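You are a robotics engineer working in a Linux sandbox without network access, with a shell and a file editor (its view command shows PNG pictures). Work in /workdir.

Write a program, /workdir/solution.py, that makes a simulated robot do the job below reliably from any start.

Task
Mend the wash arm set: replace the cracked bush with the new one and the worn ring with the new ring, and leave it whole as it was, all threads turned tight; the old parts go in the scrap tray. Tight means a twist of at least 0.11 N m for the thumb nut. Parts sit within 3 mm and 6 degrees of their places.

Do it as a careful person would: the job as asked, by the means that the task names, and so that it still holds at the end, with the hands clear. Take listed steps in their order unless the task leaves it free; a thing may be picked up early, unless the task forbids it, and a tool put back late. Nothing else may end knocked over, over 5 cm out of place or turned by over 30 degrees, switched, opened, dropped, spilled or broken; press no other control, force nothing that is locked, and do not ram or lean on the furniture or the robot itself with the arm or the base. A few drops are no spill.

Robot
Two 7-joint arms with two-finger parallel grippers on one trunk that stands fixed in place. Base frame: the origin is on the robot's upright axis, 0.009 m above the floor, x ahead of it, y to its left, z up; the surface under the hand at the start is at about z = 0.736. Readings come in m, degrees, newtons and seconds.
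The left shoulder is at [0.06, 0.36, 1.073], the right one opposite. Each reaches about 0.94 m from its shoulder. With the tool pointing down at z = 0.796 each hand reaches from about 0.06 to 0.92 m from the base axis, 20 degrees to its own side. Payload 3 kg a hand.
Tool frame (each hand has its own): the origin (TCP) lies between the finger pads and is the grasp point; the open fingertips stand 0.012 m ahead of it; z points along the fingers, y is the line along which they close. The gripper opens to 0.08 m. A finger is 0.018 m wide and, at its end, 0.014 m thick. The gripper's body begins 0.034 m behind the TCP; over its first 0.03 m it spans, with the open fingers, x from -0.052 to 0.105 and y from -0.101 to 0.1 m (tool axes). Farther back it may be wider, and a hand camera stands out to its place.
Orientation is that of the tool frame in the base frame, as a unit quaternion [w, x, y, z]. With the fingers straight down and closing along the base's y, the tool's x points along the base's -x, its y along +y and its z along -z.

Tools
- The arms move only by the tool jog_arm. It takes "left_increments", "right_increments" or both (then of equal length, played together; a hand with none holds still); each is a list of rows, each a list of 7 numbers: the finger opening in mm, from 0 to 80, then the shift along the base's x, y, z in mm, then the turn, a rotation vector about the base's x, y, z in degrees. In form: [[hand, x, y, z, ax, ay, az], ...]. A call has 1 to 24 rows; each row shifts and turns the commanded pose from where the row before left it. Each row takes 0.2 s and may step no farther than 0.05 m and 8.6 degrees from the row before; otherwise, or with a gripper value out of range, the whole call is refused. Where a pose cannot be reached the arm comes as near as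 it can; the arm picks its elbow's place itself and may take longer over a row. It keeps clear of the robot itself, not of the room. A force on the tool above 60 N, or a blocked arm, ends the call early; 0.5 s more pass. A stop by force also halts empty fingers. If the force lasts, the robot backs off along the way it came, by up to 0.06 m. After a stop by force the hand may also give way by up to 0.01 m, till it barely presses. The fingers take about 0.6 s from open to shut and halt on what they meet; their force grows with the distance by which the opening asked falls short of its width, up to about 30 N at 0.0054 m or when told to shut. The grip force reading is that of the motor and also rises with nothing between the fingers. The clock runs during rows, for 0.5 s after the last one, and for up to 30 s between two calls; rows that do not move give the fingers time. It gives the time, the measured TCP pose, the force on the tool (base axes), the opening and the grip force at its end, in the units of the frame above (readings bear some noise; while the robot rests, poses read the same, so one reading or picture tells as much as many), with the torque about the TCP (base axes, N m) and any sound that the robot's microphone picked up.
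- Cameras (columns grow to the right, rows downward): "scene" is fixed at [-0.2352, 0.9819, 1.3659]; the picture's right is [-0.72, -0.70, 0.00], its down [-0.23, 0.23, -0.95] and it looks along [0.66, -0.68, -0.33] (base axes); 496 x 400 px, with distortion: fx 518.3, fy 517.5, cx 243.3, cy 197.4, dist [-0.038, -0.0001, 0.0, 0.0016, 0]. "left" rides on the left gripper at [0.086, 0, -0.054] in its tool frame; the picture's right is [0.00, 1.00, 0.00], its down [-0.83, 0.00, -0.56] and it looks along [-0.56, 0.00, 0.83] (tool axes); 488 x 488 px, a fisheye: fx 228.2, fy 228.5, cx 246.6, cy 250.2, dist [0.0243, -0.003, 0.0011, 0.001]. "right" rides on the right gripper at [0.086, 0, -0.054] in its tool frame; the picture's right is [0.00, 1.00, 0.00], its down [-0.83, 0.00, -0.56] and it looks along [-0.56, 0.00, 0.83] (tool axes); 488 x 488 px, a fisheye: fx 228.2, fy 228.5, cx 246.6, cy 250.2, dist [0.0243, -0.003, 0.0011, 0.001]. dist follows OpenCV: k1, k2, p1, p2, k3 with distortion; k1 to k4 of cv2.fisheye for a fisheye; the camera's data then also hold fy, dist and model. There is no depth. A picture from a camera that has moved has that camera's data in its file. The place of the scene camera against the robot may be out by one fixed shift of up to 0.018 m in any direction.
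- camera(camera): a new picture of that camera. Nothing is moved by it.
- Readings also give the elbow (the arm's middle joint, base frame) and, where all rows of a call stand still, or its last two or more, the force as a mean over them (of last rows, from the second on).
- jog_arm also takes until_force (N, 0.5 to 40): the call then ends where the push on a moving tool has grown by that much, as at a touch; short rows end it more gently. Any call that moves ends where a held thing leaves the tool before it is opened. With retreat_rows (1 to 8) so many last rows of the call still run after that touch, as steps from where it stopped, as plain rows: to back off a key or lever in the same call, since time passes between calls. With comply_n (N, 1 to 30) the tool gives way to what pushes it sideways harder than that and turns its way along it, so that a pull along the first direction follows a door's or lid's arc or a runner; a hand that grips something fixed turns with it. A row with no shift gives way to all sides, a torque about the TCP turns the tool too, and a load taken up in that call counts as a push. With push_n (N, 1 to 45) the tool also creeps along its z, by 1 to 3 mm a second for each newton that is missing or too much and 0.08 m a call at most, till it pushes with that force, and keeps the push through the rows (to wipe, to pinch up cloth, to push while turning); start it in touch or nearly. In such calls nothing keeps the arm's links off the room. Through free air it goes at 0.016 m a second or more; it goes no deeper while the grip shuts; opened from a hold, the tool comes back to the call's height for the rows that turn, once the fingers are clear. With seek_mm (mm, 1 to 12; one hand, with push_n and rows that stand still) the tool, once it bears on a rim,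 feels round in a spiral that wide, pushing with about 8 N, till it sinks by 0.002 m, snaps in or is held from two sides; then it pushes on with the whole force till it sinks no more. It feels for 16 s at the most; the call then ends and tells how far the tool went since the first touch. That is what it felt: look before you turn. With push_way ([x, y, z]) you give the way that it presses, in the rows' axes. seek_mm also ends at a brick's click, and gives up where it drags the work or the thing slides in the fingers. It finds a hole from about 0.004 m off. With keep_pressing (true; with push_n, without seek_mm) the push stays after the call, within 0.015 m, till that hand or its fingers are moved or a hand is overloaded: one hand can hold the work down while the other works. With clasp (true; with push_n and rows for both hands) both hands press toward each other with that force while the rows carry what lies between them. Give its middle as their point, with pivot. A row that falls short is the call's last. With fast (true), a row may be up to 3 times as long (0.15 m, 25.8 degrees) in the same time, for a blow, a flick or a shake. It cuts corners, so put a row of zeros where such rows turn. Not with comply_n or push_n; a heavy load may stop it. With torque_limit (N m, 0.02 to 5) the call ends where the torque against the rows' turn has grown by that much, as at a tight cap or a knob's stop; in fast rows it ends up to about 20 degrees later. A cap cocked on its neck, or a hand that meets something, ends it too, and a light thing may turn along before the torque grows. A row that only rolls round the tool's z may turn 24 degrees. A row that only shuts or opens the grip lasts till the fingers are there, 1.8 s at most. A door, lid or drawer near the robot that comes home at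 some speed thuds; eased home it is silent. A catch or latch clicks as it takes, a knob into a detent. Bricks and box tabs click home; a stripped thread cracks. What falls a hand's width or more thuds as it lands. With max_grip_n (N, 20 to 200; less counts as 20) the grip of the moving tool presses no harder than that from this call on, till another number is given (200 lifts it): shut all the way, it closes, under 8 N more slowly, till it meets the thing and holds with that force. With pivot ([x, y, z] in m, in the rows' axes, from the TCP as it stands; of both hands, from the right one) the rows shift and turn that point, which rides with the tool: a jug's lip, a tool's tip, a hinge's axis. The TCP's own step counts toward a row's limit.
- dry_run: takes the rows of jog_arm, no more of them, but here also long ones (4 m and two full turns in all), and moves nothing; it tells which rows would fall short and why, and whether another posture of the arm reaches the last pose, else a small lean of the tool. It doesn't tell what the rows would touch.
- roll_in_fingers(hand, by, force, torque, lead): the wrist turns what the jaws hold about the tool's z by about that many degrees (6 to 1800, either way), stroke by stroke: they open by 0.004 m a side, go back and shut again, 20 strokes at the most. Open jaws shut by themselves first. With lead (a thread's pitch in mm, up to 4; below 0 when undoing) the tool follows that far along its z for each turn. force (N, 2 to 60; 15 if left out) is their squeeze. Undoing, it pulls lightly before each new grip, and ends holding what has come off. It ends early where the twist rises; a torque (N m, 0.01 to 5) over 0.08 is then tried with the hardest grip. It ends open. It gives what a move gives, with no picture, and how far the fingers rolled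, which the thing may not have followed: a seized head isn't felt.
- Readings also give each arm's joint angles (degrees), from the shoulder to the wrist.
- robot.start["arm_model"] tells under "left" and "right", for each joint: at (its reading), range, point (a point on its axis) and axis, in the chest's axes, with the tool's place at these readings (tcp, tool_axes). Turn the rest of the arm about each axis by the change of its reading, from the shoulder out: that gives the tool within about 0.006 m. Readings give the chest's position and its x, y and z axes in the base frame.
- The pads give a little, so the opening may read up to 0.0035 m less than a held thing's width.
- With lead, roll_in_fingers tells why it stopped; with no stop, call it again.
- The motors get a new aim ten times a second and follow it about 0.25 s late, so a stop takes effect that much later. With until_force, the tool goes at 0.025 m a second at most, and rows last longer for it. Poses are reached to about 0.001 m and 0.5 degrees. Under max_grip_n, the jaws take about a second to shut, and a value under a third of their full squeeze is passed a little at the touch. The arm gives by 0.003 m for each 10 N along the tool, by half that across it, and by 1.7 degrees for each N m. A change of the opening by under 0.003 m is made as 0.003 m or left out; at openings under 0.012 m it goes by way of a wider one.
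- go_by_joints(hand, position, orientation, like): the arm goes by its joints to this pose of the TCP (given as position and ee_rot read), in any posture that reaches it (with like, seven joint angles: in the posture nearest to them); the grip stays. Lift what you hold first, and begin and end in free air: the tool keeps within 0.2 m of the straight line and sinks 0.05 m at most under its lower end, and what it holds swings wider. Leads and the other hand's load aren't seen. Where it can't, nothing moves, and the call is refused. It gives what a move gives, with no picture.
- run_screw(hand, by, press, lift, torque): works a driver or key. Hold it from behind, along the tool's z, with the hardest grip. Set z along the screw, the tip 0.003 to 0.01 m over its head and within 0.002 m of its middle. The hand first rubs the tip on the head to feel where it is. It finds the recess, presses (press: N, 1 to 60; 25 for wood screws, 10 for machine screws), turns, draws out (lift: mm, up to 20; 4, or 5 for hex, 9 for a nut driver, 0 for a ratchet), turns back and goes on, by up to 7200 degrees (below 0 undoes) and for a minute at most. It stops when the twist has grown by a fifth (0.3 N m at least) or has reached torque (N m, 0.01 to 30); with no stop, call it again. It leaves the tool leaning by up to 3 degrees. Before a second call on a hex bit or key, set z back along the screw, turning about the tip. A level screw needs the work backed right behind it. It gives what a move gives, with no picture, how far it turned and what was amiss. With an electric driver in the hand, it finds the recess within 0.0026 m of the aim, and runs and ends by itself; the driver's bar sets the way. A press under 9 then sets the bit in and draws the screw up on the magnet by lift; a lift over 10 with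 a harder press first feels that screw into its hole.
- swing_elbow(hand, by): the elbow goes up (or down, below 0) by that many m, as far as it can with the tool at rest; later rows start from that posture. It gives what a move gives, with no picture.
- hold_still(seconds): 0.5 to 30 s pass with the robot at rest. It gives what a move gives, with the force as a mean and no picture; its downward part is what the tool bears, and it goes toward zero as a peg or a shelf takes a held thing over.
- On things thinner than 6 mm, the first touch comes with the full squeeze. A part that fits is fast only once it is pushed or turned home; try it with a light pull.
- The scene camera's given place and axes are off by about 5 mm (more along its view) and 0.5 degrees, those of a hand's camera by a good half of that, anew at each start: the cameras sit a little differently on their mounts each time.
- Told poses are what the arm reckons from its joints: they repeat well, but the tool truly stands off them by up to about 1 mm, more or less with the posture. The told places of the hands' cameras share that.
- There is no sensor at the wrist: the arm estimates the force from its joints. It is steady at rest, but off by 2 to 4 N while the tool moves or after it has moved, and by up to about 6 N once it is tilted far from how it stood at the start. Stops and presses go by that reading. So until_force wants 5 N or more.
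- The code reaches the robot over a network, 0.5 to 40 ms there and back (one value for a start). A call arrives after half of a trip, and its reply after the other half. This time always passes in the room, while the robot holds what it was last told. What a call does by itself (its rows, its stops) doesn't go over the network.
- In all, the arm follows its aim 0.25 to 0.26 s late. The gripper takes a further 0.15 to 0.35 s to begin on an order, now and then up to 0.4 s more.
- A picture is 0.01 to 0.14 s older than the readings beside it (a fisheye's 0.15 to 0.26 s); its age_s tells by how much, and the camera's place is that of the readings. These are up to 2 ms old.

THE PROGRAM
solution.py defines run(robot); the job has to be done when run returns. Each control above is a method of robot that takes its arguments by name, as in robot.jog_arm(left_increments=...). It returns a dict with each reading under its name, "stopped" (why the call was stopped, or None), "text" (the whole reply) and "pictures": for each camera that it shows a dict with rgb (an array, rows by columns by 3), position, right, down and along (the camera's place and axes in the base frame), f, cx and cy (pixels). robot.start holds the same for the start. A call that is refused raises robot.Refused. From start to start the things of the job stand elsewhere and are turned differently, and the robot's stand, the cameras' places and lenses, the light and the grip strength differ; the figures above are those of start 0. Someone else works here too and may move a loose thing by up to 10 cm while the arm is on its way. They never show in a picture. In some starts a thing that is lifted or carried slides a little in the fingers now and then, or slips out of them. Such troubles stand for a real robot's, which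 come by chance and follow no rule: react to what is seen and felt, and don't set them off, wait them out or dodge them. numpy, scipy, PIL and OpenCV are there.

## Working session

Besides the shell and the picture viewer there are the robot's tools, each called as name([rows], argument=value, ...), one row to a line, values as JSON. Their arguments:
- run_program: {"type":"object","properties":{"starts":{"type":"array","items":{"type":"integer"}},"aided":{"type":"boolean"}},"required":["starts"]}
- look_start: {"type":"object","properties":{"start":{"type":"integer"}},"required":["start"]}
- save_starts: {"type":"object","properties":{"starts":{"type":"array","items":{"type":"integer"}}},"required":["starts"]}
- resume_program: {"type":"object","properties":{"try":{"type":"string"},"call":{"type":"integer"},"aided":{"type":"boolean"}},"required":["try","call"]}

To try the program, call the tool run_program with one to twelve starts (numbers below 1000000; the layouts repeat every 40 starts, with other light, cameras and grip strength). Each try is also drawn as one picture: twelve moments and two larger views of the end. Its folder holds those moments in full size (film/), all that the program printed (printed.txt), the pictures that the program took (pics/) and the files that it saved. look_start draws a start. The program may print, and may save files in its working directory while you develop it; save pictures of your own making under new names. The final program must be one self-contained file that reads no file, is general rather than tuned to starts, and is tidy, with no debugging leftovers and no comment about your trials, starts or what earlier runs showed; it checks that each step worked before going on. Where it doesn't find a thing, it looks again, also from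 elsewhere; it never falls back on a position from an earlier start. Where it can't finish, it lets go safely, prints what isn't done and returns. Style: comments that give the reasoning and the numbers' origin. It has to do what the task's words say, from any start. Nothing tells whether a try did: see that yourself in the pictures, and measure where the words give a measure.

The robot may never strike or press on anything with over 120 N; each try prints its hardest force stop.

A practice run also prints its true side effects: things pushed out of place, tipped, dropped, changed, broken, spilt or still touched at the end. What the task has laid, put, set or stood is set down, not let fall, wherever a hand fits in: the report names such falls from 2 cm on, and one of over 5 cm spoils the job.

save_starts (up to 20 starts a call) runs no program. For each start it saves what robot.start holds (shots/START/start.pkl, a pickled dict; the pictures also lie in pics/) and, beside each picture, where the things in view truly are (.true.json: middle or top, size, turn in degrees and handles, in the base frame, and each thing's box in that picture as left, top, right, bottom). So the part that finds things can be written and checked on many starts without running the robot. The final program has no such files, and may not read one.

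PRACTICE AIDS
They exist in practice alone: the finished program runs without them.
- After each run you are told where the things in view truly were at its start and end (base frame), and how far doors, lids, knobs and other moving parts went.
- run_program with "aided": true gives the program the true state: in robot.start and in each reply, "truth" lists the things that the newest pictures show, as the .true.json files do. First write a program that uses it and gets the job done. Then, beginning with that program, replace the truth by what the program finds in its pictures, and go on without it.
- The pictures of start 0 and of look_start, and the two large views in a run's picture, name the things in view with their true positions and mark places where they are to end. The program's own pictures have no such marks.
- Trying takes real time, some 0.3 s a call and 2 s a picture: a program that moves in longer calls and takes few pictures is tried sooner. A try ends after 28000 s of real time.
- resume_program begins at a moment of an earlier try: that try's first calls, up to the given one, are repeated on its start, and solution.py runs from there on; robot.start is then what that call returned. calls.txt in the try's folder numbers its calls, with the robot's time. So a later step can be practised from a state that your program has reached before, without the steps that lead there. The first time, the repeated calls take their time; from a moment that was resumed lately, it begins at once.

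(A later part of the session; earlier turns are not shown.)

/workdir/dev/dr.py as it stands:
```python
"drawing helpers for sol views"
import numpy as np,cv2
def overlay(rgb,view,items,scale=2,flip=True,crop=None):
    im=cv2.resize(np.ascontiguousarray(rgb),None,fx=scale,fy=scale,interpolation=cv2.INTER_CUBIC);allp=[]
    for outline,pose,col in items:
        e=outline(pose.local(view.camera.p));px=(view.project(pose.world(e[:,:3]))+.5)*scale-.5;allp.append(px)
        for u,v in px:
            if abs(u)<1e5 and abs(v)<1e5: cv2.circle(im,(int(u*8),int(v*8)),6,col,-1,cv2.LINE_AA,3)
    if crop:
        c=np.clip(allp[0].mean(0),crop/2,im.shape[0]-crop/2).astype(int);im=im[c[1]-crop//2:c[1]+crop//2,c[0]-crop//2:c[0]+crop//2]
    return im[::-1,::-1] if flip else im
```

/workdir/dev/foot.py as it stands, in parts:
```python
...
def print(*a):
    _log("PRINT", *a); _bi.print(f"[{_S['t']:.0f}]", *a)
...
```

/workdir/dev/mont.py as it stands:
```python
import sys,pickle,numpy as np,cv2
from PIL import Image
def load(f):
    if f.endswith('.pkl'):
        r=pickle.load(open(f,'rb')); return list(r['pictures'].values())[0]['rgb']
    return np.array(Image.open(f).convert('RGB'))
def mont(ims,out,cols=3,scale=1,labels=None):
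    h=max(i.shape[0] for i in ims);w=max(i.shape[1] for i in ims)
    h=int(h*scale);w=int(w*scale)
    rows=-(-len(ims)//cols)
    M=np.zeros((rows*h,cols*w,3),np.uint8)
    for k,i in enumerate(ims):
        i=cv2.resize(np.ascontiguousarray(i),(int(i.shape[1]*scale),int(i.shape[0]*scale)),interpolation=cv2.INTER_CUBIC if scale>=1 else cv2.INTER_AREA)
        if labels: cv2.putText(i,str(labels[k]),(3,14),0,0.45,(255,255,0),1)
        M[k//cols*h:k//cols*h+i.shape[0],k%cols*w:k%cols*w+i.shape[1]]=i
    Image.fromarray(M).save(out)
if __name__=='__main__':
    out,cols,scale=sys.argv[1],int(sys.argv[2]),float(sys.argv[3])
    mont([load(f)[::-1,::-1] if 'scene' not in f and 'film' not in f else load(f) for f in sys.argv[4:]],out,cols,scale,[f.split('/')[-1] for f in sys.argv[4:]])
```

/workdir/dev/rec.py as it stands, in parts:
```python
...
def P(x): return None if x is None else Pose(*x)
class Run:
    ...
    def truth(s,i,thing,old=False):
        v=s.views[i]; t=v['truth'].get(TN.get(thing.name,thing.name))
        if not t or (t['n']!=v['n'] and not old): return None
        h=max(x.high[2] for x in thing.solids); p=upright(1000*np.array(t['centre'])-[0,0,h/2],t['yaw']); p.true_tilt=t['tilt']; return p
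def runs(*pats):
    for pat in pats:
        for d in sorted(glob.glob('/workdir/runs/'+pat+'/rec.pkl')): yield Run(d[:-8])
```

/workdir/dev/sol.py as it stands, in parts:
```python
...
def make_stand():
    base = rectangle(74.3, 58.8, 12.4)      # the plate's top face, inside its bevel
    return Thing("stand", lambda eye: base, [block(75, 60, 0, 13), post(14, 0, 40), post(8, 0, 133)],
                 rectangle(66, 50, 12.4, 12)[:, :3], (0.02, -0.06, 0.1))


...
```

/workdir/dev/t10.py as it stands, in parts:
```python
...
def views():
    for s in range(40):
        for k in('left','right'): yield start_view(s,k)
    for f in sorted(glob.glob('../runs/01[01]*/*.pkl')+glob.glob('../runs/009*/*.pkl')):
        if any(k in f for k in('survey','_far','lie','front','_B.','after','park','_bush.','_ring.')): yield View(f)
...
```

run_program(starts=[0,1,2,4,5,9,10,28], aided=true)

```text
start 0: the program ran to its end; ended at 243 s after 167 calls; force stops 0; side effects: none; picture: runs/013_start0/film.png
truly, at the start (base frame, m): new bush middle [0.572, 0.203, 0.75], turned 152.0 degrees; grey wash arm middle [0.771, 0.03, 0.812], turned -78.0 degrees; new ring middle [0.453, 0.095, 0.743], turned 96.0 degrees; steel rinse arm middle [0.771, 0.03, 0.851], turned -78.0 degrees; thumb nut middle [0.771, 0.03, 0.872], turned -78.0 degrees; cracked bush middle [0.771, 0.03, 0.79], turned -78.0 degrees; worn ring middle [0.771, 0.03, 0.833], turned -78.0 degrees; scrap tray top [0.734, -0.295, 0.746], turned -78.0 degrees; service stand middle [0.771, 0.03, 0.809], turned -78.0 degrees; green kit board middle [0.742, 0.024, 0.739], turned -78.0 degrees; scrap tray middle [0.734, -0.295, 0.757], turned -78.0 degrees
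truly, at the end (base frame, m): new bush middle [0.572, 0.203, 0.75], turned 152.0 degrees; grey wash arm middle [0.631, 0.277, 0.756], turned -78.0 degrees; new ring middle [0.453, 0.095, 0.743], turned 96.0 degrees; steel rinse arm middle [0.588, -0.009, 0.753], turned -77.0 degrees; thumb nut middle [0.71, 0.281, 0.751], turned 30.0 degrees; cracked bush middle [0.653, 0.027, 0.75], turned -154.0 degrees; worn ring middle [0.739, -0.331, 0.753], turned -78.0 degrees; scrap tray top [0.734, -0.295, 0.746], turned -78.0 degrees; green kit board middle [0.742, 0.024, 0.739], turned -78.0 degrees; service stand middle [0.771, 0.03, 0.809], turned -78.0 degrees
[222] Trying again: the left hand fell short.
[225] Trying again: the left hand fell short.
[229] Trying again: the left hand fell short.
[232] Trying again: the left hand fell short.
[235] Trying again: the left hand fell short.
[239] Trying again: the left hand fell short.
[242] Trying again: the left hand fell short.
[242] Stopped: the cracked bush has not arrived after 8 attempts. Not done: put the cracked bush in the tray; fit the new bush; lay the new ring ready; put the wash arm back; fit the new ring; put the rinse arm back; screw the thumb nut on tight; check that the rinse arm is still in line.
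[243] While drawing back: the left hand fell short.

start 1: the program ran to its end; ended at 423 s after 260 calls; force stops 0; side effects: none; picture: runs/013_start1/film.png
truly, at the start (base frame, m): new bush middle [0.629, 0.335, 0.751], turned -154.0 degrees; grey wash arm middle [0.683, 0.136, 0.813], turned -87.0 degrees; new ring middle [0.559, 0.329, 0.75], turned 141.0 degrees; steel rinse arm middle [0.683, 0.136, 0.852], turned -87.0 degrees; thumb nut middle [0.683, 0.136, 0.873], turned -87.0 degrees; cracked bush middle [0.683, 0.136, 0.791], turned -87.0 degrees; worn ring middle [0.683, 0.136, 0.834], turned -87.0 degrees; scrap tray top [0.596, -0.179, 0.747], turned -87.0 degrees; scrap tray middle [0.596, -0.179, 0.758], turned -87.0 degrees; service stand middle [0.683, 0.136, 0.809], turned -87.0 degrees; green kit board middle [0.653, 0.135, 0.74], turned -87.0 degrees
truly, at the end (base frame, m): new bush middle [0.683, 0.136, 0.791], turned -170.0 degrees; grey wash arm middle [0.683, 0.136, 0.813], turned -87.0 degrees; new ring middle [0.683, 0.136, 0.834], turned 140.0 degrees; steel rinse arm middle [0.683, 0.136, 0.852], turned -87.0 degrees; thumb nut middle [0.683, 0.136, 0.873], turned 150.0 degrees; cracked bush middle [0.594, -0.194, 0.755], turned -112.0 degrees; worn ring middle [0.593, -0.141, 0.754], turned -87.0 degrees; scrap tray top [0.596, -0.179, 0.747], turned -87.0 degrees
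[418] Done: the set is whole and tight, and the old parts are in the tray.

start 2: the program ran to its end; ended at 450 s after 300 calls; force stops 0; side effects: none; picture: runs/013_start2/film.png
truly, at the start (base frame, m): new bush middle [0.601, 0.333, 0.767], turned -138.0 degrees; grey wash arm middle [0.738, 0.144, 0.829], turned -90.0 degrees; new ring middle [0.525, 0.316, 0.764], turned -72.0 degrees; steel rinse arm middle [0.738, 0.144, 0.868], turned -90.0 degrees; thumb nut middle [0.738, 0.144, 0.889], turned -90.0 degrees; cracked bush middle [0.738, 0.144, 0.807], turned -90.0 degrees; worn ring middle [0.738, 0.144, 0.85], turned -90.0 degrees; scrap tray top [0.635, -0.167, 0.763], turned -90.0 degrees; scrap tray middle [0.635, -0.167, 0.774], turned -90.0 degrees
truly, at the end (base frame, m): new bush middle [0.738, 0.144, 0.807], turned -77.0 degrees; grey wash arm middle [0.737, 0.144, 0.829], turned -90.0 degrees; new ring middle [0.738, 0.144, 0.85], turned -74.0 degrees; steel rinse arm middle [0.738, 0.144, 0.868], turned -89.0 degrees; thumb nut middle [0.737, 0.144, 0.889], turned 152.0 degrees; cracked bush middle [0.632, -0.153, 0.771], turned -148.0 degrees; worn ring middle [0.634, -0.199, 0.77], turned -90.0 degrees; scrap tray top [0.635, -0.167, 0.763], turned -90.0 degrees
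[205] Trying again: the cracked bush is not where it was.
[446] Done: the set is whole and tight, and the old parts are in the tray.

start 4: the program ran to its end; ended at 484 s after 323 calls; force stops 0; side effects: none; picture: runs/013_start4/film.png
truly, at the start (base frame, m): new bush middle [0.693, 0.309, 0.765], turned -83.0 degrees; grey wash arm middle [0.788, 0.195, 0.827], turned -76.0 degrees; new ring middle [0.566, 0.342, 0.764], turned -129.0 degrees; steel rinse arm middle [0.788, 0.195, 0.866], turned -76.0 degrees; thumb nut middle [0.788, 0.195, 0.887], turned -76.0 degrees; cracked bush middle [0.788, 0.195, 0.805], turned -76.0 degrees; worn ring middle [0.788, 0.195, 0.848], turned -76.0 degrees; scrap tray top [0.763, -0.131, 0.761], turned -76.0 degrees; scrap tray middle [0.763, -0.131, 0.772], turned -76.0 degrees
truly, at the end (base frame, m): new bush middle [0.79, 0.195, 0.805], turned -46.0 degrees; grey wash arm middle [0.79, 0.195, 0.827], turned -82.0 degrees; new ring middle [0.79, 0.195, 0.848], turned -129.0 degrees; steel rinse arm middle [0.79, 0.194, 0.866], turned -82.0 degrees; thumb nut middle [0.79, 0.195, 0.887], turned 153.0 degrees; cracked bush middle [0.757, -0.121, 0.769], turned -81.0 degrees; worn ring middle [0.771, -0.169, 0.768], turned -106.0 degrees; scrap tray top [0.763, -0.131, 0.761], turned -76.0 degrees
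[480] Done: the set is whole and tight, and the old parts are in the tray.

start 5: the program ran to its end; ended at 173 s after 104 calls; force stops 0; side effects: none; picture: runs/013_start5/film.png
truly, at the start (base frame, m): new bush middle [0.679, 0.0, 0.753], turned 35.0 degrees; grey wash arm middle [0.812, -0.161, 0.815], turned -102.0 degrees; new ring middle [0.833, 0.015, 0.752], turned -41.0 degrees; steel rinse arm middle [0.812, -0.161, 0.854], turned -102.0 degrees; thumb nut middle [0.812, -0.161, 0.876], turned -102.0 degrees; cracked bush middle [0.812, -0.161, 0.793], turned -102.0 degrees; worn ring middle [0.812, -0.161, 0.836], turned -102.0 degrees; scrap tray top [0.643, -0.442, 0.749], turned -102.0 degrees; scrap tray middle [0.643, -0.442, 0.76], turned -102.0 degrees
truly, at the end (base frame, m): new bush middle [0.679, 0.0, 0.753], turned 35.0 degrees; grey wash arm middle [0.812, -0.161, 0.815], turned -102.0 degrees; new ring middle [0.833, 0.015, 0.752], turned -41.0 degrees; steel rinse arm middle [0.674, -0.192, 0.756], turned -102.0 degrees; thumb nut middle [0.757, -0.439, 0.754], turned -40.0 degrees; cracked bush middle [0.812, -0.162, 0.793], turned -102.0 degrees; worn ring middle [0.652, -0.404, 0.756], turned -102.0 degrees; scrap tray top [0.643, -0.442, 0.749], turned -102.0 degrees; scrap tray middle [0.643, -0.442, 0.76], turned -102.0 degrees
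[162] Stopped: there is no room to lay the grey wash arm down. Not done: take the wash arm off; put the cracked bush in the tray; fit the new bush; lay the new ring ready; put the wash arm back; fit the new ring; put the rinse arm back; screw the thumb nut on tight; check that the rinse arm is still in line.

start 9: the program ran to its end; ended at 448 s after 287 calls; force stops 0; side effects: none; picture: runs/013_start9/film.png
truly, at the start (base frame, m): new bush middle [0.689, 0.226, 0.753], turned -130.0 degrees; grey wash arm middle [0.801, -0.055, 0.815], turned -102.0 degrees; new ring middle [0.734, 0.135, 0.752], turned 92.0 degrees; steel rinse arm middle [0.801, -0.055, 0.854], turned -102.0 degrees; thumb nut middle [0.801, -0.055, 0.875], turned -102.0 degrees; cracked bush middle [0.801, -0.055, 0.793], turned -102.0 degrees; worn ring middle [0.801, -0.055, 0.836], turned -102.0 degrees; scrap tray top [0.635, -0.337, 0.749], turned -102.0 degrees; scrap tray middle [0.635, -0.337, 0.76], turned -102.0 degrees
truly, at the end (base frame, m): new bush middle [0.803, -0.055, 0.793], turned -165.0 degrees; grey wash arm middle [0.803, -0.054, 0.815], turned -102.0 degrees; new ring middle [0.803, -0.054, 0.836], turned 91.0 degrees; steel rinse arm middle [0.803, -0.054, 0.854], turned -102.0 degrees; thumb nut middle [0.803, -0.054, 0.875], turned 75.0 degrees; cracked bush middle [0.63, -0.351, 0.757], turned -171.0 degrees; worn ring middle [0.64, -0.3, 0.756], turned -84.0 degrees; scrap tray top [0.635, -0.337, 0.749], turned -102.0 degrees; scrap tray middle [0.635, -0.337, 0.76], turned -102.0 degrees; red crew t-shirt middle [0.741, -0.617, 0.783], its own corners (two of the hem, then the upper outer ends) [[0.648, -0.606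, 0.742], [0.755, -0.602, 0.74], [0.636, -0.727, 0.751], [0.686, -0.545, 0.74]], the middle of its top edge [0.842, -0.671, 0.743], 12% lying open
[442] Done: the set is whole and tight, and the old parts are in the tray.

start 10: the program ran to its end; ended at 419 s after 262 calls; force stops 0; side effects: none; picture: runs/013_start10/film.png
truly, at the start (base frame, m): new bush middle [0.551, 0.298, 0.76], turned -104.0 degrees; grey wash arm middle [0.706, 0.071, 0.822], turned -94.0 degrees; new ring middle [0.514, 0.214, 0.759], turned -36.0 degrees; steel rinse arm middle [0.706, 0.071, 0.861], turned -94.0 degrees; thumb nut middle [0.706, 0.071, 0.882], turned -94.0 degrees; cracked bush middle [0.706, 0.071, 0.8], turned -94.0 degrees; worn ring middle [0.706, 0.071, 0.843], turned -94.0 degrees; scrap tray top [0.582, -0.232, 0.756], turned -94.0 degrees; scrap tray middle [0.582, -0.232, 0.767], turned -94.0 degrees; red crew t-shirt middle [0.728, -0.494, 0.79], its own corners (two of the hem, then the upper outer ends) [[0.634, -0.496, 0.749], [0.739, -0.476, 0.748], [0.64, -0.617, 0.758], [0.663, -0.43, 0.747]], the middle of its top edge [0.836, -0.532, 0.751], 12% lying open
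truly, at the end (base frame, m): new bush middle [0.706, 0.071, 0.8], turned -106.0 degrees; grey wash arm middle [0.707, 0.071, 0.822], turned -94.0 degrees; new ring middle [0.707, 0.071, 0.843], turned -36.0 degrees; steel rinse arm middle [0.707, 0.07, 0.861], turned -94.0 degrees; thumb nut middle [0.706, 0.071, 0.882], turned 143.0 degrees; cracked bush middle [0.579, -0.247, 0.764], turned -73.0 degrees; worn ring middle [0.584, -0.194, 0.763], turned -93.0 degrees; scrap tray top [0.582, -0.232, 0.756], turned -94.0 degrees; red crew t-shirt middle [0.728, -0.494, 0.79], its own corners (two of the hem, then the upper outer ends) [[0.634, -0.496, 0.749], [0.739, -0.476, 0.748], [0.64, -0.617, 0.758], [0.663, -0.43, 0.747]], the middle of its top edge [0.836, -0.532, 0.751], 12% lying open
[415] Done: the set is whole and tight, and the old parts are in the tray.

start 28: the program ran to its end; ended at 396 s after 276 calls; force stops 0; side effects: none; picture: runs/013_start28/film.png
truly, at the start (base frame, m): new bush middle [0.531, 0.279, 0.755], turned 121.0 degrees; grey wash arm middle [0.834, 0.148, 0.823], turned -79.0 degrees; new ring middle [0.691, 0.292, 0.76], turned -43.0 degrees; steel rinse arm middle [0.834, 0.148, 0.862], turned -79.0 degrees; thumb nut middle [0.834, 0.148, 0.883], turned -79.0 degrees; cracked bush middle [0.834, 0.148, 0.801], turned -79.0 degrees; worn ring middle [0.834, 0.148, 0.844], turned -79.0 degrees; scrap tray top [0.789, -0.176, 0.757], turned -79.0 degrees; scrap tray middle [0.789, -0.176, 0.768], turned -79.0 degrees
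truly, at the end (base frame, m): new bush middle [0.836, 0.147, 0.801], turned 115.0 degrees; grey wash arm middle [0.837, 0.147, 0.823], turned -80.0 degrees; new ring middle [0.837, 0.147, 0.844], turned -58.0 degrees; steel rinse arm middle [0.837, 0.147, 0.862], turned -80.0 degrees; thumb nut middle [0.769, 0.4, 0.762], turned 18.0 degrees; cracked bush middle [0.785, -0.166, 0.765], turned 155.0 degrees; worn ring middle [0.795, -0.21, 0.764], turned -80.0 degrees; scrap tray top [0.789, -0.176, 0.757], turned -79.0 degrees
[385] Stopped: the spindle is out of reach. Not done: screw the thumb nut on tight; check that the rinse arm is still in line.
```

View /workdir/runs/013_start4/film.png

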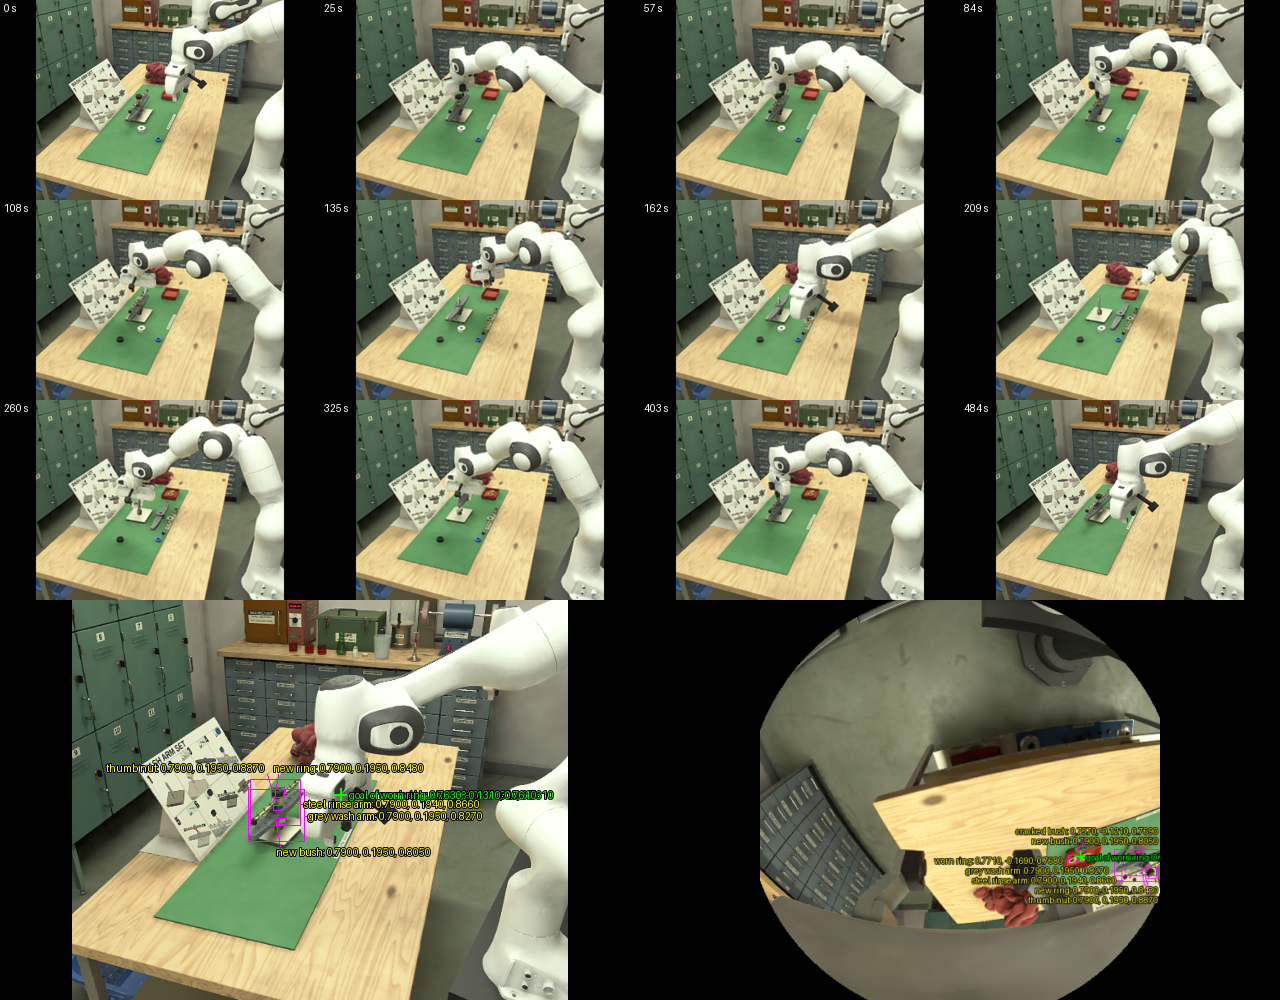

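```bash
cd /workdir/dev; cat > sm.py <<'E'
"summary of runs: stand moves, big errors, misses"
import sys,glob,re,numpy as np
from rec import *
for r in runs(*sys.argv[1:]):
    print('==',r.name);last=None;o2=[]
    for o in r.ops:
        if o['thing']=='stand' and o['result'] and o['view']>4 and r.views[o['view']]['side']==r.views[4]['side']:
            p=P(o['result']);t=r.truth(o['view'],make_stand())
            if t is None: continue
            c=np.array([*t.p[:2],t.yaw])
            if last is not None and abs(c-last).max()>.5: o2.append(f"#{r.views[o['view']]['n']}:{np.rint(c-last).astype(int).tolist()}")
            last=c
    print(' stand',' '.join(o2))
    for l in open(r.d+'/log.txt'):
        if ('!!' in l and '(old)' not in l) or 'NONE' in l or 'PRINT' in l or 'REFUSED' in l or 'out of reach' in l or 'thud' in l or 'crack ' in l: print(re.sub(' +',' ',l.rstrip())[:170])
E
python3 sm.py '013*' | uniq -f2 | head -120
```

```text
== 013_start0
 14.0 #7 see scrap tray v2 g4 m 0.67 vis 0.96 [ 729.5 -291.4 742.6] err [-4.5 3.6 0.6] yaw -0.2 tilt 0.0/0 !! 0.03s
 14.0 #7 see new ring v2 g4 NONE [(0.39, 1.0), (0.0, 0.0), (0.0, 0.0), (0.0, 0.0)] 0.01s
 14.0 #7 see new ring v3 g4 NONE [(0.0, 0.0), (0.0, 0.0), (0.52, 1.0), (0.48, 1.0)] 0.02s
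 136.1 #84 see scrap tray v21 g1 m 0.71 vis 0.82 [ 729.9 -293.2 742.6] err [-4.1 1.8 0.6] yaw -0.5 tilt 0.0/0 !! 0.01s
 174.1 #111 see scrap tray v27 g1 m 0.73 vis 0.63 [ 731.7 -290.8 742.6] err [-2.3 4.2 0.6] yaw 1.4 tilt 0.0/0 !! 0.01s
 219.2 #141 jog_ l 24 [-153.1 299.9 85.3 40.3 23.9 143.5] -> [653.6 30. 910.8] o 53.6 F [-1.6 -2.2 -2.1] M [0.01, -0.29, 0.13] ['left hand out of reach, approached as far
 222.3 #142 PRINT Trying again: the left hand fell short.
 224.9 #146 jog_ l 24 [-152. 300.8 82.4 -20.3 29. 144.7] -> [550.4 229.4 959.5] o 53.6 F [ 0.4 -1.2 -0.4] M [0.25, 0.33, 0.06] ['left hand out of reach, approached as far
 224.9 #146 PRINT Trying again: the left hand fell short.
 229.3 #150 jog_ l 24 [-150.7 300.4 83.1 -19.4 28.4 145.1] -> [549.9 230.1 959.3] o 53.6 F [-0.3 -2.1 0.5] M [0.32, 0.12, -0.02] ['left hand out of reach, approached as f
 229.3 #150 PRINT Trying again: the left hand fell short.
 232.0 #154 jog_ l 24 [-150. 300. 83.2 -19.4 28.4 145.1] -> [548.5 230.2 959.5] o 53.6 F [-0.4 -1.7 -0.1] M [0.41, 0.11, 0.08] ['left hand out of reach, approached as far
 232.0 #154 PRINT Trying again: the left hand fell short.
 234.6 #158 jog_ l 24 [-148.6 299.8 83.1 -19. 28.1 145.1] -> [547.2 230.8 958.7] o 53.6 F [-0.2 -1.7 -0.1] M [0.29, 0.12, 0.05] ['left hand out of reach, approached as fa
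 234.6 #158 PRINT Trying again: the left hand fell short.
 239.0 #162 jog_ l 24 [-147.2 299.2 84.1 -18.1 27.6 145.4] -> [547.2 230.8 958.5] o 53.6 F [-0.3 -1.8 -0.2] M [0.3, 0.21, 0.04] ['left hand out of reach, approached as fa
 239.0 #162 PRINT Trying again: the left hand fell short.
 241.9 #166 jog_ l 24 [-146.1 298.9 83.5 -18.9 27.6 145.6] -> [545.9 230.8 959.2] o 53.6 F [-0.4 -0.8 1. ] M [0.16, 0.08, 0.04] ['left hand out of reach, approached as fa
 241.9 #166 PRINT Trying again: the left hand fell short.
 241.9 #166 PRINT Stopped: the cracked bush has not arrived after 8 attempts. Not done: put the cracked bush in the tray; fit the new bush; lay the new ring ready; put th
 242.6 #167 jog_ l 24 [-145.9 299.2 83.4 -18.4 27.4 146.2] -> [544.7 231.6 957.6] o 53.6 F [-0.4 -0.7 1.2] M [0.29, 0.17, 0.19] ['left hand out of reach, approached as fa
 242.6 #167 PRINT While drawing back: the left hand fell short.
== 013_start1
 418.4 #259 PRINT Done: the set is whole and tight, and the old parts are in the tray.
== 013_start10
 290.9 #204 see steel rinse arm v48 g1 NONE [(0.39, 0.98)] 0.01s
 414.8 #261 PRINT Done: the set is whole and tight, and the old parts are in the tray.
== 013_start2
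 stand #42:[0, 0, 1] #48:[-1, 0, 0] #267:[0, 0, -1] #284:[1, 0, 0] #288:[-1, 0, 0]
 16.2 #7 see new ring v2 g4 m 0.59 vis 1.00 [523.3 318. 752.7] err [-1.7 2. -4.3] tilt 0.0/19 !! 0.02s
 16.2 #7 see new ring v2 g4 m 0.95 vis 1.00 [525.5 318.6 752.8] err [-1.6 2.5 -4.5] tilt 17.4/19 !! 0.02s
 106.5 #55 see new ring v15 g1 m 0.57 vis 1.00 [521.5 312.5 753. ] err [-3.5 -3.5 -4. ] tilt 0.0/19 !! 0.01s
 106.5 #55 see new ring v15 g1 m 0.57 vis 1.00 [524.7 313.8 753. ] err [-1.4 -2. -4.1] tilt 9.4/19 !! 0.01s
 153.1 #95 see new ring v23 g1 m 0.61 vis 1.00 [522. 314.8 752.7] err [-3. -1.2 -4.3] tilt 0.0/19 !! 0.01s
 153.1 #95 see new ring v23 g1 m 0.81 vis 1.00 [522.9 314.9 752.6] err [-4.2 -1.1 -4.7] tilt 17.8/19 !! 0.01s
 163.3 #103 see new ring v24 g1 m 0.64 vis 1.00 [523.2 315.5 752.8] err [-1.8 -0.5 -4.2] tilt 0.0/19 !! 0.01s
 205.4 #131 see cracked bush v30 g1 NONE [(0.05, 1.0)] 0.01s
 205.4 #131 see cracked bush v30 g4 m 0.94 vis 0.53 [760. -85.4 758.9] err [-1. 5.6 -0.1] tilt 0.0/0 !! 0.03s
 205.4 #131 PRINT Trying again: the cracked bush is not where it was.
 239.9 #159 see new ring v37 g1 m 0.67 vis 1.00 [522.8 315.7 752.9] err [-2.2 -0.3 -4.1] tilt 0.0/19 !! 0.01s
 244.1 #163 jog_ l 1 [ -1. 0.4 -18.1 -0.1 -0. -0. ] {'until_force': 7} -> [599.5 335.7 785.5] o 61.9 F [-1.6 1. 1.8] M [-0.2, -0.13, 0.04] ['left hand out of reach, appro
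 262.6 #177 see new ring v41 g1 m 0.64 vis 1.00 [523.4 315.8 752.7] err [-1.6 -0.2 -4.3] tilt 0.0/19 !! 0.01s
 262.6 #177 see new ring v41 g1 m 0.92 vis 1.00 [525.1 315.8 753.1] err [-2. -0.2 -4.2] tilt 17.3/19 !! 0.01s
 283.3 #195 see new ring v46 g1 m 0.57 vis 1.00 [523.3 313.8 752.6] err [-1.7 -2.2 -4.4] tilt 0.0/19 !! 0.01s
 285.2 #197 see new ring v47 g1 NONE [(0.32, 1.0)] 0.01s
 285.2 #197 see new ring v47 g1 NONE [(0.4, 1.0)] 0.01s
 285.2 #197 see new ring v47 g4 NONE [(0.3, 1.0), (0.36, 1.0), (0.22, 1.0), (0.28, 1.0)] 0.04s
 293.2 #204 see new ring v48 g10 m 0.45 vis 0.93 [739.4 134.3 902.7] err [-0.8 -9.1 -7.9] tilt 22.6/24 !! 0.09s
 296.0 #207 see new ring v49 g10 m 0.41 vis 0.93 [633.6 138.9 902.3] err [ 7.8 -5. -8.3] tilt 24.5/23 !! 0.11s
 302.6 #212 see new ring v50 g1 NONE [(0.26, 1.0)] 0.01s
 445.5 #299 PRINT Done: the set is whole and tight, and the old parts are in the tray.
== 013_start28
 stand #27:[1, 0, -1] #30:[0, -1, 0] #60:[1, 0, 0]
 108.7 #52 see new bush v15 g1 m 0.84 vis 1.00 [535.3 278.2 746.7] err [ 4.3 -0.8 -0.3] tilt 0.0/0 !! 0.01s
 208.5 #127 see thumb nut v30 g1 m 0.89 vis 1.00 [770.9 394.5 752.5] err [ 1.9 -5.5 -0.5] tilt 0.0/0 !! 0.01s
 208.5 #127 see new ring v30 g1 m 0.44 vis 0.60 [690.1 283.4 752.9] err [-0.9 -8.6 -0.1] tilt 0.0/0 !! 0.01s
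 220.0 #135 see thumb nut v31 g1 m 0.72 vis 1.00 [768.3 387.9 752.3] err [ -0.7 -12.1 -0.7] tilt 0.0/0 !! 0.01s
 220.0 #135 see steel rinse arm v31 g1 m 0.56 vis 0.98 [654.5 111.7 752.6] err [ 0.5 -4.3 -0.4] yaw -0.6 tilt 0.0/0 !! 0.01s
 220.0 #135 see new bush v31 g1 m 0.74 vis 1.00 [534.5 271.1 746.4] err [ 3.5 -7.9 -0.6] tilt 0.0/0 !! 0.01s
 220.0 #135 see new ring v31 g1 m 0.86 vis 0.94 [692.2 284.1 752.9] err [ 1.2 -7.9 -0.1] tilt 0.0/0 !! 0.01s
 331.4 #225 see worn ring v50 g1 m 0.73 vis 0.76 [ 799.2 -212.2 757. ] err [ 4.2 -2.2 -0. ] tilt 0.0/0 !! 0.01s
 346.9 #239 jog_ l 1 [ 1.1 -0.3 -0.7 0.1 0.2 0.1] -> [836.1 145.9 919.1] o 28.6 F [-0.6 -0.3 -0.4] M [0.23, -0.06, -0.03] ['left hand out of reach, approached as far as t
 385.1 #273 PRINT Stopped: the spindle is out of reach. Not done: screw the thumb nut on tight; check that the rinse arm is still in line.
== 013_start4
 stand #27:[0, 0, 1] #30:[1, 0, 0] #132:[0, -1, 0] #318:[1, 1, -9]
 208.8 #132 see thumb nut v31 g1 m 0.70 vis 1.00 [728.6 438.9 756.8] err [-0.4 -9.1 -0.2] tilt 0.0/0 !! 0.01s
 208.8 #132 see new ring v31 g1 m 0.77 vis 1.00 [568.3 337.1 757.2] err [ 1.3 -4.9 0.2] tilt 0.0/0 !! 0.01s
 250.7 #160 see thumb nut v37 g1 NONE [(0.34, 1.0)] 0.01s
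 250.7 #160 see worn ring v37 g1 m 0.55 vis 0.59 [ 773. -174.8 762.1] err [ 2. -5.8 1.1] tilt 0.0/0 !! 0.01s
 315.1 #219 see worn ring v49 g1 m 0.66 vis 0.81 [ 774.5 -175.7 761.6] err [ 3.5 -6.7 0.6] tilt 0.0/0 !! 0.01s
 360.5 #260 see worn ring v59 g1 m 0.68 vis 0.83 [ 775.5 -175.2 761.5] err [ 4.5 -6.2 0.5] tilt 0.0/0 !! 0.01s
 477.0 #318 see stand v75 g1 NONE [(0.26, 0.49)] 0.01s
 479.5 #322 PRINT Done: the set is whole and tight, and the old parts are in the tray.
== 013_start5
 stand #53:[0, -1, 0]
 14.7 #7 see scrap tray v2 g4 m 0.67 vis 0.96 [ 647.2 -421.6 746.5] err [ 4.2 20.4 1.5] yaw -0.8 tilt 0.0/0 !! 0.03s
 105.8 #53 see scrap tray v15 g1 NONE [(0.38, 1.0)] 0.01s
 135.4 #80 see new ring v21 g1 NONE [(0.64, 0.2)] 0.01s
 135.4 #80 see new ring v21 g4 NONE [(0.93, 0.28), (0.0, 0.0), (0.0, 0.0), (0.0, 0.0)] 0.01s
 145.2 #88 see new bush v22 g1 m 0.86 vis 0.95 [675.9 -5. 746. ] err [-3.1 -5. 1. ] tilt 0.0/0 !! 0.01s
 161.9 #101 PRINT Stopped: there is no room to lay the grey wash arm down. Not done: take the wash arm off; put the cracked bush in the tray; fit the new bush; lay the ne
== 013_start9
 stand #14:[1, 0, 0] #259:[1, 1, 0]
 200.4 #133 see new ring v32 g1 m 0.74 vis 0.76 [732.7 130.7 745.3] err [-1.3 -4.3 0.3] tilt 0.0/0 !! 0.01s
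 213.5 #142 see new ring v34 g1 m 0.40 vis 0.78 [729.9 130.1 745.4] err [-4.1 -4.9 0.4] tilt 0.0/0 !! 0.01s
 243.2 #161 see new ring v38 g1 m 0.46 vis 1.00 [732.4 128.6 745.5] err [-1.6 -6.4 0.5] tilt 0.0/0 !! 0.01s
 243.2 #161 see new ring v38 g1 m 0.46 vis 1.00 [732.5 128.6 745.4] err [-1.5 -6.4 0.4] tilt 0.0/0 !! 0.01s
 245.8 #163 see new ring v39 g1 NONE [(0.35, 1.0)] 0.01s
 442.1 #286 PRINT Done: the set is whole and tight, and the old parts are in the tray.
```

```bash
cd /workdir; cat > dev/lg.sh <<'E'
# lg.sh run from to [grep -v pattern]
awk -v a=$2 -v b=$3 '{n=substr($2,2)+0; if(n>=a&&n<=b)print}' /workdir/runs/$1/log.txt | grep -Ev "${4:-view [0-9]|straddle}" | sed -E 's/ +/ /g; s/ [0-9.]+s$//; s/stopped in row ([0-9]+) \((left|right) hand\): the/STOP\1/; s/ on the tool changed by as much as was asked//; s/ tilt 0.0\/0//; s/.until_force./uf/; s/, approached as far as the arm can//' | cut -c1-${5:-230}
E
sh dev/lg.sh 013_start4 276 323 'view [0-9]|straddle|see stand'; echo; grep -h roll runs/013*/log.txt | sed -E 's/ +/ /g; s/\[0 0.*lead.: 1.25\}//' | cut -c1-250
```

```text
 380.5 #277 jog_ l 7 [-60.1 253.4 1. 0.2 -0.3 -0.7] -> [729.9 446.8 923.5] o 56.1 F [ 1.6 1.8 -1.7] M [0.1, 0.4, -0.09] 
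 380.5 #278 see thumb nut v64 g1 m 0.82 vis 1.00 [729.4 447.5 757.3] err [ 0.4 -0.5 0.3]
 380.5 #278 see thumb nut v64 g1 m 0.82 vis 1.00 [729.4 447.6 757.4] err [ 0.4 -0.4 0.4]
 382.4 #279 jog_ l 4 [ -0.5 0.8 -95.1 0.1 -0.1 -0. ] -> [729.6 447.2 828.7] o 56.1 F [ 1.3 2.4 -1.3] M [0.18, 0.38, -0.18] 
 382.4 #280 see thumb nut v65 g1 m 0.83 vis 1.00 [729.2 447.7 757.3] err [ 0.2 -0.3 0.3]
 382.4 #280 see thumb nut v65 g1 m 0.83 vis 1.00 [729.2 447.8 757.4] err [ 0.2 -0.2 0.4]
 382.4 #280 > descend left 20
 384.6 #281 jog_ l 2 [ -0.4 0.6 -35.3 -0. 0.3 0. ] -> [729.1 449.3 793. ] o 56.1 F [ 1.6 1. -0.4] M [0.12, 0.21, -0.11] 
 385.9 #282 jog_ l 1 [ 0.1 -1.5 -19.6 -0. 0.2 -0. ] {uf: 7} -> [728.5 447.6 773.8] o 56.1 F [2.1 2.6 0.2] M [-0.12, 0.3, -0.11] 
 387.7 #283 jog_ l 1 [0. 0. 0. 0. 0. 0.] -> [728.5 447.8 773.8] o 34.8 F [2.1 2.6 0.1] M [-0.12, 0.3, -0.1] 
 387.7 #283 > lift left
 389.2 #284 jog_ l 5 [ 0. 0. 149.6 0.1 -0.3 0. ] -> [727.9 447.7 923.1] o 34.8 F [ 0. 2.7 -2.1] M [-0.07, 0.02, -0.07] 
 389.2 #284 > thread thumb nut
 393.4 #286 jog_ l 18 [ 63.2 -253.6 0.3 0.2 -0.1 139.9] -> [792.2 193.8 923.3] o 34.8 F [0.6 0.7 0. ] M [0.14, 0.42, -0.37] 
 393.4 #287 see thumb nut v66 g10 m 0.72 vis 1.00 [792.2 194.3 906.5] err [ 0.3 0.4 -0.5] tilt 0.6/0
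 394.9 #288 jog_ l 2 [ -2.7 -0.1 -12.1 -0.1 -0.3 0.3] -> [789. 193.5 911.1] o 34.8 F [ 1.2 1.7 -2.6] M [0.16, 0.34, 0.06] 
 396.2 #289 jog_ l 1 [ 0.5 0.2 -10.9 0.4 0.1 -0.1] {uf: 7} -> [789.3 194.5 902.5] o 34.8 F [ 1.7 2.4 -0.8] M [0.04, 0.34, -0.1] STOP1 force; the commanded pose now lies on the row's line, as far along as the tool got 
 396.2 #289 > screw_on
 399.3 #290 jog_ l 13 [ 0. 0. -1.4 0. 0. -264. ] -> [789.3 194.4 901.6] o 34.8 F [-0.1 3.9 -2.5] M [-0.01, 0.25, -0.19] 
 402.8 #291 jog_ l 13 [ 0. 0. 0. 0. 0. 263.3] -> [789.4 194. 900.5] o 48.0 F [ 2.3 2.5 -1.7] M [0.09, 0.39, -0.21] 
 402.8 #292 see thumb nut v67 g1 m 0.76 vis 1.00 [789.3 194.3 884.9] err [ 0.3 0.3 -0.1]
 406.8 #293 jog_ l 13 [ 0. 0. -0.9 0. 0. -264. ] {'torque_limit': 0.3} -> [789.2 194.3 899.9] o 34.5 F [-0.7 1.7 0.2] M [0.17, 0.19, -0.26] 
 410.2 #294 jog_ l 13 [ 0. 0. 0. 0. 0. 264.8] -> [789.2 193.8 899.8] o 48.3 F [ 1.5 1.1 -1.2] M [0.14, 0.39, -0.16] 
 410.2 #295 see thumb nut v68 g1 m 0.79 vis 1.00 [789.3 194.2 883.9] err [ 0.3 0.2 -0.1]
 414.2 #296 jog_ l 13 [ 0. 0. -0.9 0. 0. -264. ] {'torque_limit': 0.3} -> [789.4 194.1 898.8] o 34.8 F [-0.2 4.2 -1. ] M [-0.14, 0.31, -0.21] 
 417.8 #297 jog_ l 13 [ 0. 0. 0. 0. 0. 263.6] -> [789.6 194.1 899. ] o 48.0 F [ 0.4 1.7 -1.4] M [0.06, 0.14, -0.34] 
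 417.8 #298 see thumb nut v69 g1 m 0.79 vis 1.00 [789.5 194.2 882.9] err [ 0.5 0.2 -0.1]
 422.6 #299 jog_ l 13 [ 0. 0. -0.9 0. 0. -264. ] {'torque_limit': 0.3} -> [789.4 194.2 897.6] o 35.4 F [ 0.6 0.6 -2.5] M [0.21, -0.01, -0.21] 
 426.1 #300 jog_ l 13 [ 0. 0. 0. 0. 0. 264.] -> [789.5 193.4 898.6] o 48.3 F [0.4 0.7 0. ] M [0.04, 0.24, -0.39] 
 426.1 #301 see thumb nut v70 g1 m 0.78 vis 1.00 [789.5 193.9 882.1] err [ 0.5 -0.1 0.1]
 432.5 #302 jog_ l 13 [ 0. 0. -0.9 0. 0. -264. ] {'torque_limit': 0.3} -> [789.7 194.1 897. ] o 35.4 F [0.1 1.9 1.5] M [0.09, 0.24, -0.09] 
 436.0 #303 jog_ l 13 [ 0. 0. 0. 0. 0. 263.9] -> [789.7 194.1 896.6] o 48.3 F [-0.3 2.5 -1.3] M [0.09, 0.13, -0.17] 
 436.0 #304 see thumb nut v71 g1 m 0.79 vis 1.00 [789.6 194.2 881.2] err [0.6 0.2 0.2]
 441.2 #305 jog_ l 13 [ 0. 0. -0.9 0. 0. -264. ] {'torque_limit': 0.3} -> [789.8 193.9 895.5] o 34.8 F [ 0.5 2.6 -0.8] M [-0.04, 0.16, -0.2] 
 444.7 #306 jog_ l 13 [ 0. 0. 0. 0. 0. 264.2] -> [789.5 194. 895.7] o 47.7 F [-0.1 0.9 -2. ] M [0.22, 0.15, -0.14] 
 444.7 #307 see thumb nut v72 g1 m 0.81 vis 1.00 [789.4 193.7 880.2] err [ 0.4 -0.3 0.2]
 448.7 #308 jog_ l 13 [ 0. 0. -0.9 0. 0. -264. ] {'torque_limit': 0.3} -> [789.3 194.1 894. ] o 34.5 F [ 1.2 2.3 -1.4] M [0.13, 0.37, -0.29] 
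 452.0 #309 jog_ l 13 [ 0. 0. 0. 0. 0. 264.1] -> [789.6 193.5 894.5] o 48.3 F [ 1.9 2.2 -2.9] M [0.15, 0.36, -0.43] 
 452.0 #310 see thumb nut v73 g1 m 0.81 vis 1.00 [789.7 194.2 879.4] err [0.7 0.2 0.4]
 454.4 #311 jog_ l 5 [ 0. 0. -0.3 0. 0. -73.1] {'torque_limit': 0.3} -> [789.6 194. 893.6] o 34.8 F [-0.8 1.7 0.3] M [0.01, -0.05, -0.11] 
 456.2 #312 jog_ l 5 [ 0. 0. 0. 0. 0. 73.1] -> [789.4 194.2 893.7] o 48.0 F [-1.1 2.6 -1.6] M [0.0, 0.05, -0.17] 
 456.2 #313 see thumb nut v74 g1 m 0.79 vis 1.00 [789.9 194. 879.1] err [0.9 0. 0.1]
 457.4 #314 jog_ l 1 [ 0.7 -0.4 1.4 -0.1 0.1 -0.8] -> [789.8 193.6 895. ] o 48.0 F [ 1.3 2.2 -1.6] M [-0.05, 0.33, -0.16] 
 475.1 #315 roll l 1 [0 0 0 0 0 0] {'hand': 'left', 'by': 360, 'force': 30, 'torque': 0.18, 'lead': 1.25} -> [789.1 193.7 894.1] o 53.7 F [ 0.2 1.7 -2.1] M [0.25, 0.08, -0.05] the twist at the wrist rose to the torque asked for 
 476.2 #316 jog_ l 1 [0. 0. 0. 0. 0. 0.] -> [789.1 193.6 894.1] o 47.7 F [ 0.3 1.7 -2. ] M [0.24, 0.09, -0.05] 
 477.0 #317 jog_ l 1 [ 0. 0. 0. -0.5 0. 0. ] -> [789.1 193.5 894.2] o 47.7 F [ 2. 1.8 -1.3] M [0.24, 0.43, -0.21] 
 477.0 #318 see thumb nut v75 g1 m 0.79 vis 1.00 [790.1 194.8 878.3] err [ 0.1 -0.2 0.3]
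 478.6 #319 jog_ l 1 [ 1.1 1.2 0.1 0.2 -0.2 0. ] -> [790.5 194.5 894.5] o 47.7 F [ 0.5 2.9 -1.2] M [-0.22, -0.04, -0.16] 
 479.5 #320 jog_ l 1 [ 0. 0. 28.9 0.1 0.1 0. ] -> [789.9 194.8 922.9] o 47.7 F [ 2.1 0.9 -1. ] M [0.27, 0.27, -0.36] 
 479.5 #321 see thumb nut v76 g1 m 0.81 vis 1.00 [790.2 194.7 878.1] err [ 0.2 -0.3 0.1]
 479.5 #321 > line_up steel rinse arm
 479.5 #322 see steel rinse arm v77 g5 m 0.54 vis 0.71 [790.5 193.8 854. ] err [ 0.5 -0.2 -1. ] yaw -0.4
 479.5 #322 PRINT Done: the set is whole and tight, and the old parts are in the tray.
 479.5 #322 > withdraw
 484.5 #323 jog_ l 17 [-389.9 335.2 134.5 -0.2 -0.1 135.2] -> [ 401. 529.7 1057.7] o 47.7 F [ 0.2 3.6 -0.6] M [-0.12, 0.07, -0.25] 
 484.5 #323 cpu 15.500261002

 414.4 #252 roll l 1  -> [682.7 136.9 879.3] o 53.2 F [-1.2 0. -2. ] M [0.22, -0.17, -0.07] the twist at the wrist rose to the torque asked for 
 411.7 #255 roll l 1  -> [706.4 71.2 888.6] o 54.4 F [0. 0.3 0.1] M [0.13, -0.04, -0.05] the twist at the wrist rose to the torque asked for 
 442.4 #293 roll l 1  -> [737.5 143.9 895.4] o 53.0 F [-1.8 0.7 1.3] M [-0.09, -0.33, 0.03] the twist at the wrist rose to the torque asked for 
 475.1 #315 roll l 1  -> [789.1 193.7 894.1] o 53.7 F [ 0.2 1.7 -2.1] M [0.25, 0.08, -0.05] the twist at the wrist rose to the torque asked for 
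 439.1 #280 roll r 1  -> [803. -54.1 883.1] o 53.4 F [-0.1 2.1 -0.8] M [-0.12, -0.15, -0.1] the twist at the wrist rose to the torque asked for 
```

```bash
cd /workdir; sh dev/lg.sh 013_start0 120 146 'view [0-9]|straddle|see '
```

```text
 189.3 #120 jog_ l 5 [ -0.8 0.7 -135.9 -0.2 -0. -0.2] -> [615.9 344.9 771.5] o 37.4 F [ 0.1 -0.9 -0.9] M [0.19, 0.11, -0.04] 
 190.8 #121 jog_ l 2 [ 1.2 -0.4 -22. 0.1 0.1 0.2] {uf: 7} -> [616.9 344.4 757.3] o 37.4 F [-2.1 2.2 2. ] M [0.31, -0.08, -0.07] STOP2 force; the commanded pose now lies on the row's line, as far along as the tool got 
 192.0 #122 jog_ l 1 [0. 0. 0. 0. 0. 0.] -> [616.9 344.4 757.3] o 50.3 F [-1. 0.7 -0.2] M [-0.02, -0.19, -0.08] 
 193.3 #123 jog_ l 4 [ 0.2 0.1 151.3 0.2 0. 0.2] -> [616.8 344.5 908.3] o 50.3 F [-0.1 -0.9 -1. ] M [0.09, -0.04, -0.03] 
 193.3 #124 > scrap cracked bush
 193.3 #124 > pick_up cracked bush right 0
 193.3 #124 > reach_for cracked bush
 197.8 #126 jog_ l 17 [ 151.4 -314.8 0.3 16.1 -44.2 -82.4] -> [769. 29.2 908.1] o 62.5 F [ 1.1 -0.3 -1.2] M [0.27, 0.26, 0.12] 
 197.8 #127 > descend left 10
 199.8 #128 jog_ l 4 [ -0.7 1.2 -99. -0.1 0. 0.3] -> [768.2 30.6 809.1] o 62.5 F [-0.9 -1.5 0.3] M [-0.01, 0.06, 0.13] 
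 200.8 #129 jog_ l 1 [ 0.1 -0.2 -10. 0.3 0.2 -0.1] {uf: 7} -> [768.5 30.5 799. ] o 62.5 F [-0.5 -2.7 0.5] M [0.21, 0.04, 0.1] 
 202.4 #130 jog_ l 1 [0. 0. 0. 0. 0. 0.] -> [768.7 30.2 799.1] o 40.7 F [-0.8 -2.7 0.2] M [0.17, 0.09, 0.13] 
 202.4 #130 > lift left
 206.2 #131 jog_ l 5 [ 0. 0. 84. -0.1 -0. -0. ] {uf: 12} -> [768.5 31. 883. ] o 40.7 F [-0.4 -1.5 -0.4] M [0.15, 0.25, -0.04] 
 207.1 #132 jog_ l 1 [ 0. 0. 25.6 -0.1 -0. -0. ] -> [768.4 30.9 908.5] o 40.7 F [ 0.3 -0.3 0.1] M [0.05, 0.31, -0.05] 
 207.1 #132 > lay_down left right 0
 207.1 #132 > carry_to left 12
 209.8 #134 jog_ l 10 [-113.1 -0.6 0.1 -0.1 -0. -79.4] -> [656. 29.8 909.4] o 40.7 F [-1.2 -1.7 -1.7] M [-0.22, -0.2, 0.21] 
 209.8 #135 > set_down left 12
 212.1 #136 jog_ l 5 [ -0.7 0.5 -131.1 -0.1 -0.5 0.1] -> [654.9 30.3 777.6] o 40.7 F [-2. -0.3 -1.3] M [-0.38, -0.35, 0.23] 
 213.7 #137 jog_ l 2 [ 0.4 -0. -24.9 0.1 0.4 0.1] {uf: 7} -> [655.2 30.3 758.8] o 40.7 F [-2.2 -1.7 0.8] M [-0.33, -0.28, 0.31] STOP2 force; the commanded pose now lies on the row's line, as far along as the tool got 
 214.8 #138 jog_ l 1 [0. 0. 0. 0. 0. 0.] -> [655.2 30.4 758.7] o 53.6 F [-2.3 0. -0.6] M [-0.26, -0.23, 0.32] 
 216.9 #139 jog_ l 4 [ 0.1 -0.1 149.9 0.3 0.1 0. ] -> [655.1 30.1 907.7] o 53.6 F [-3.9 -1.1 -0.9] M [-0.29, -0.42, 0.4] 
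 216.9 #140 > pick_up cracked bush right 0
 219.2 #141 jog_ l 24 [-153.1 299.9 85.3 40.3 23.9 143.5] -> [653.6 30. 910.8] o 53.6 F [-1.6 -2.2 -2.1] M [0.01, -0.29, 0.13] ['left hand out of reach']
 222.3 #142 jog_ l 12 [-102. 200. 49.6 -0. -0. 95.7] -> [551.6 229.1 960.3] o 53.6 F [-0.7 -1.2 -0.9] M [0.25, 0.01, -0.05] 
 222.3 #142 PRINT Trying again: the left hand fell short.
 222.3 #142 > recover cracked bush
 223.0 #143 jog_ l 1 [0. 0. 0. 0. 0. 0.] -> [552. 229.2 960.2] o 53.6 F [-0.3 -1.3 -1.6] M [0.23, 0.05, -0.06] 
 223.7 #144 jog_ l 1 [0. 0. 0. 0.1 0.1 0. ] -> [552. 229.2 960.2] o 53.6 F [-0.5 -1.2 -1.7] M [0.21, 0.03, -0.07] 
 223.7 #145 > pick_up cracked bush right 0
 224.9 #146 jog_ l 24 [-152. 300.8 82.4 -20.3 29. 144.7] -> [550.4 229.4 959.5] o 53.6 F [ 0.4 -1.2 -0.4] M [0.25, 0.33, 0.06] ['left hand out of reach']
 224.9 #146 PRINT Trying again: the left hand fell short.
 224.9 #146 > recover cracked bush
```

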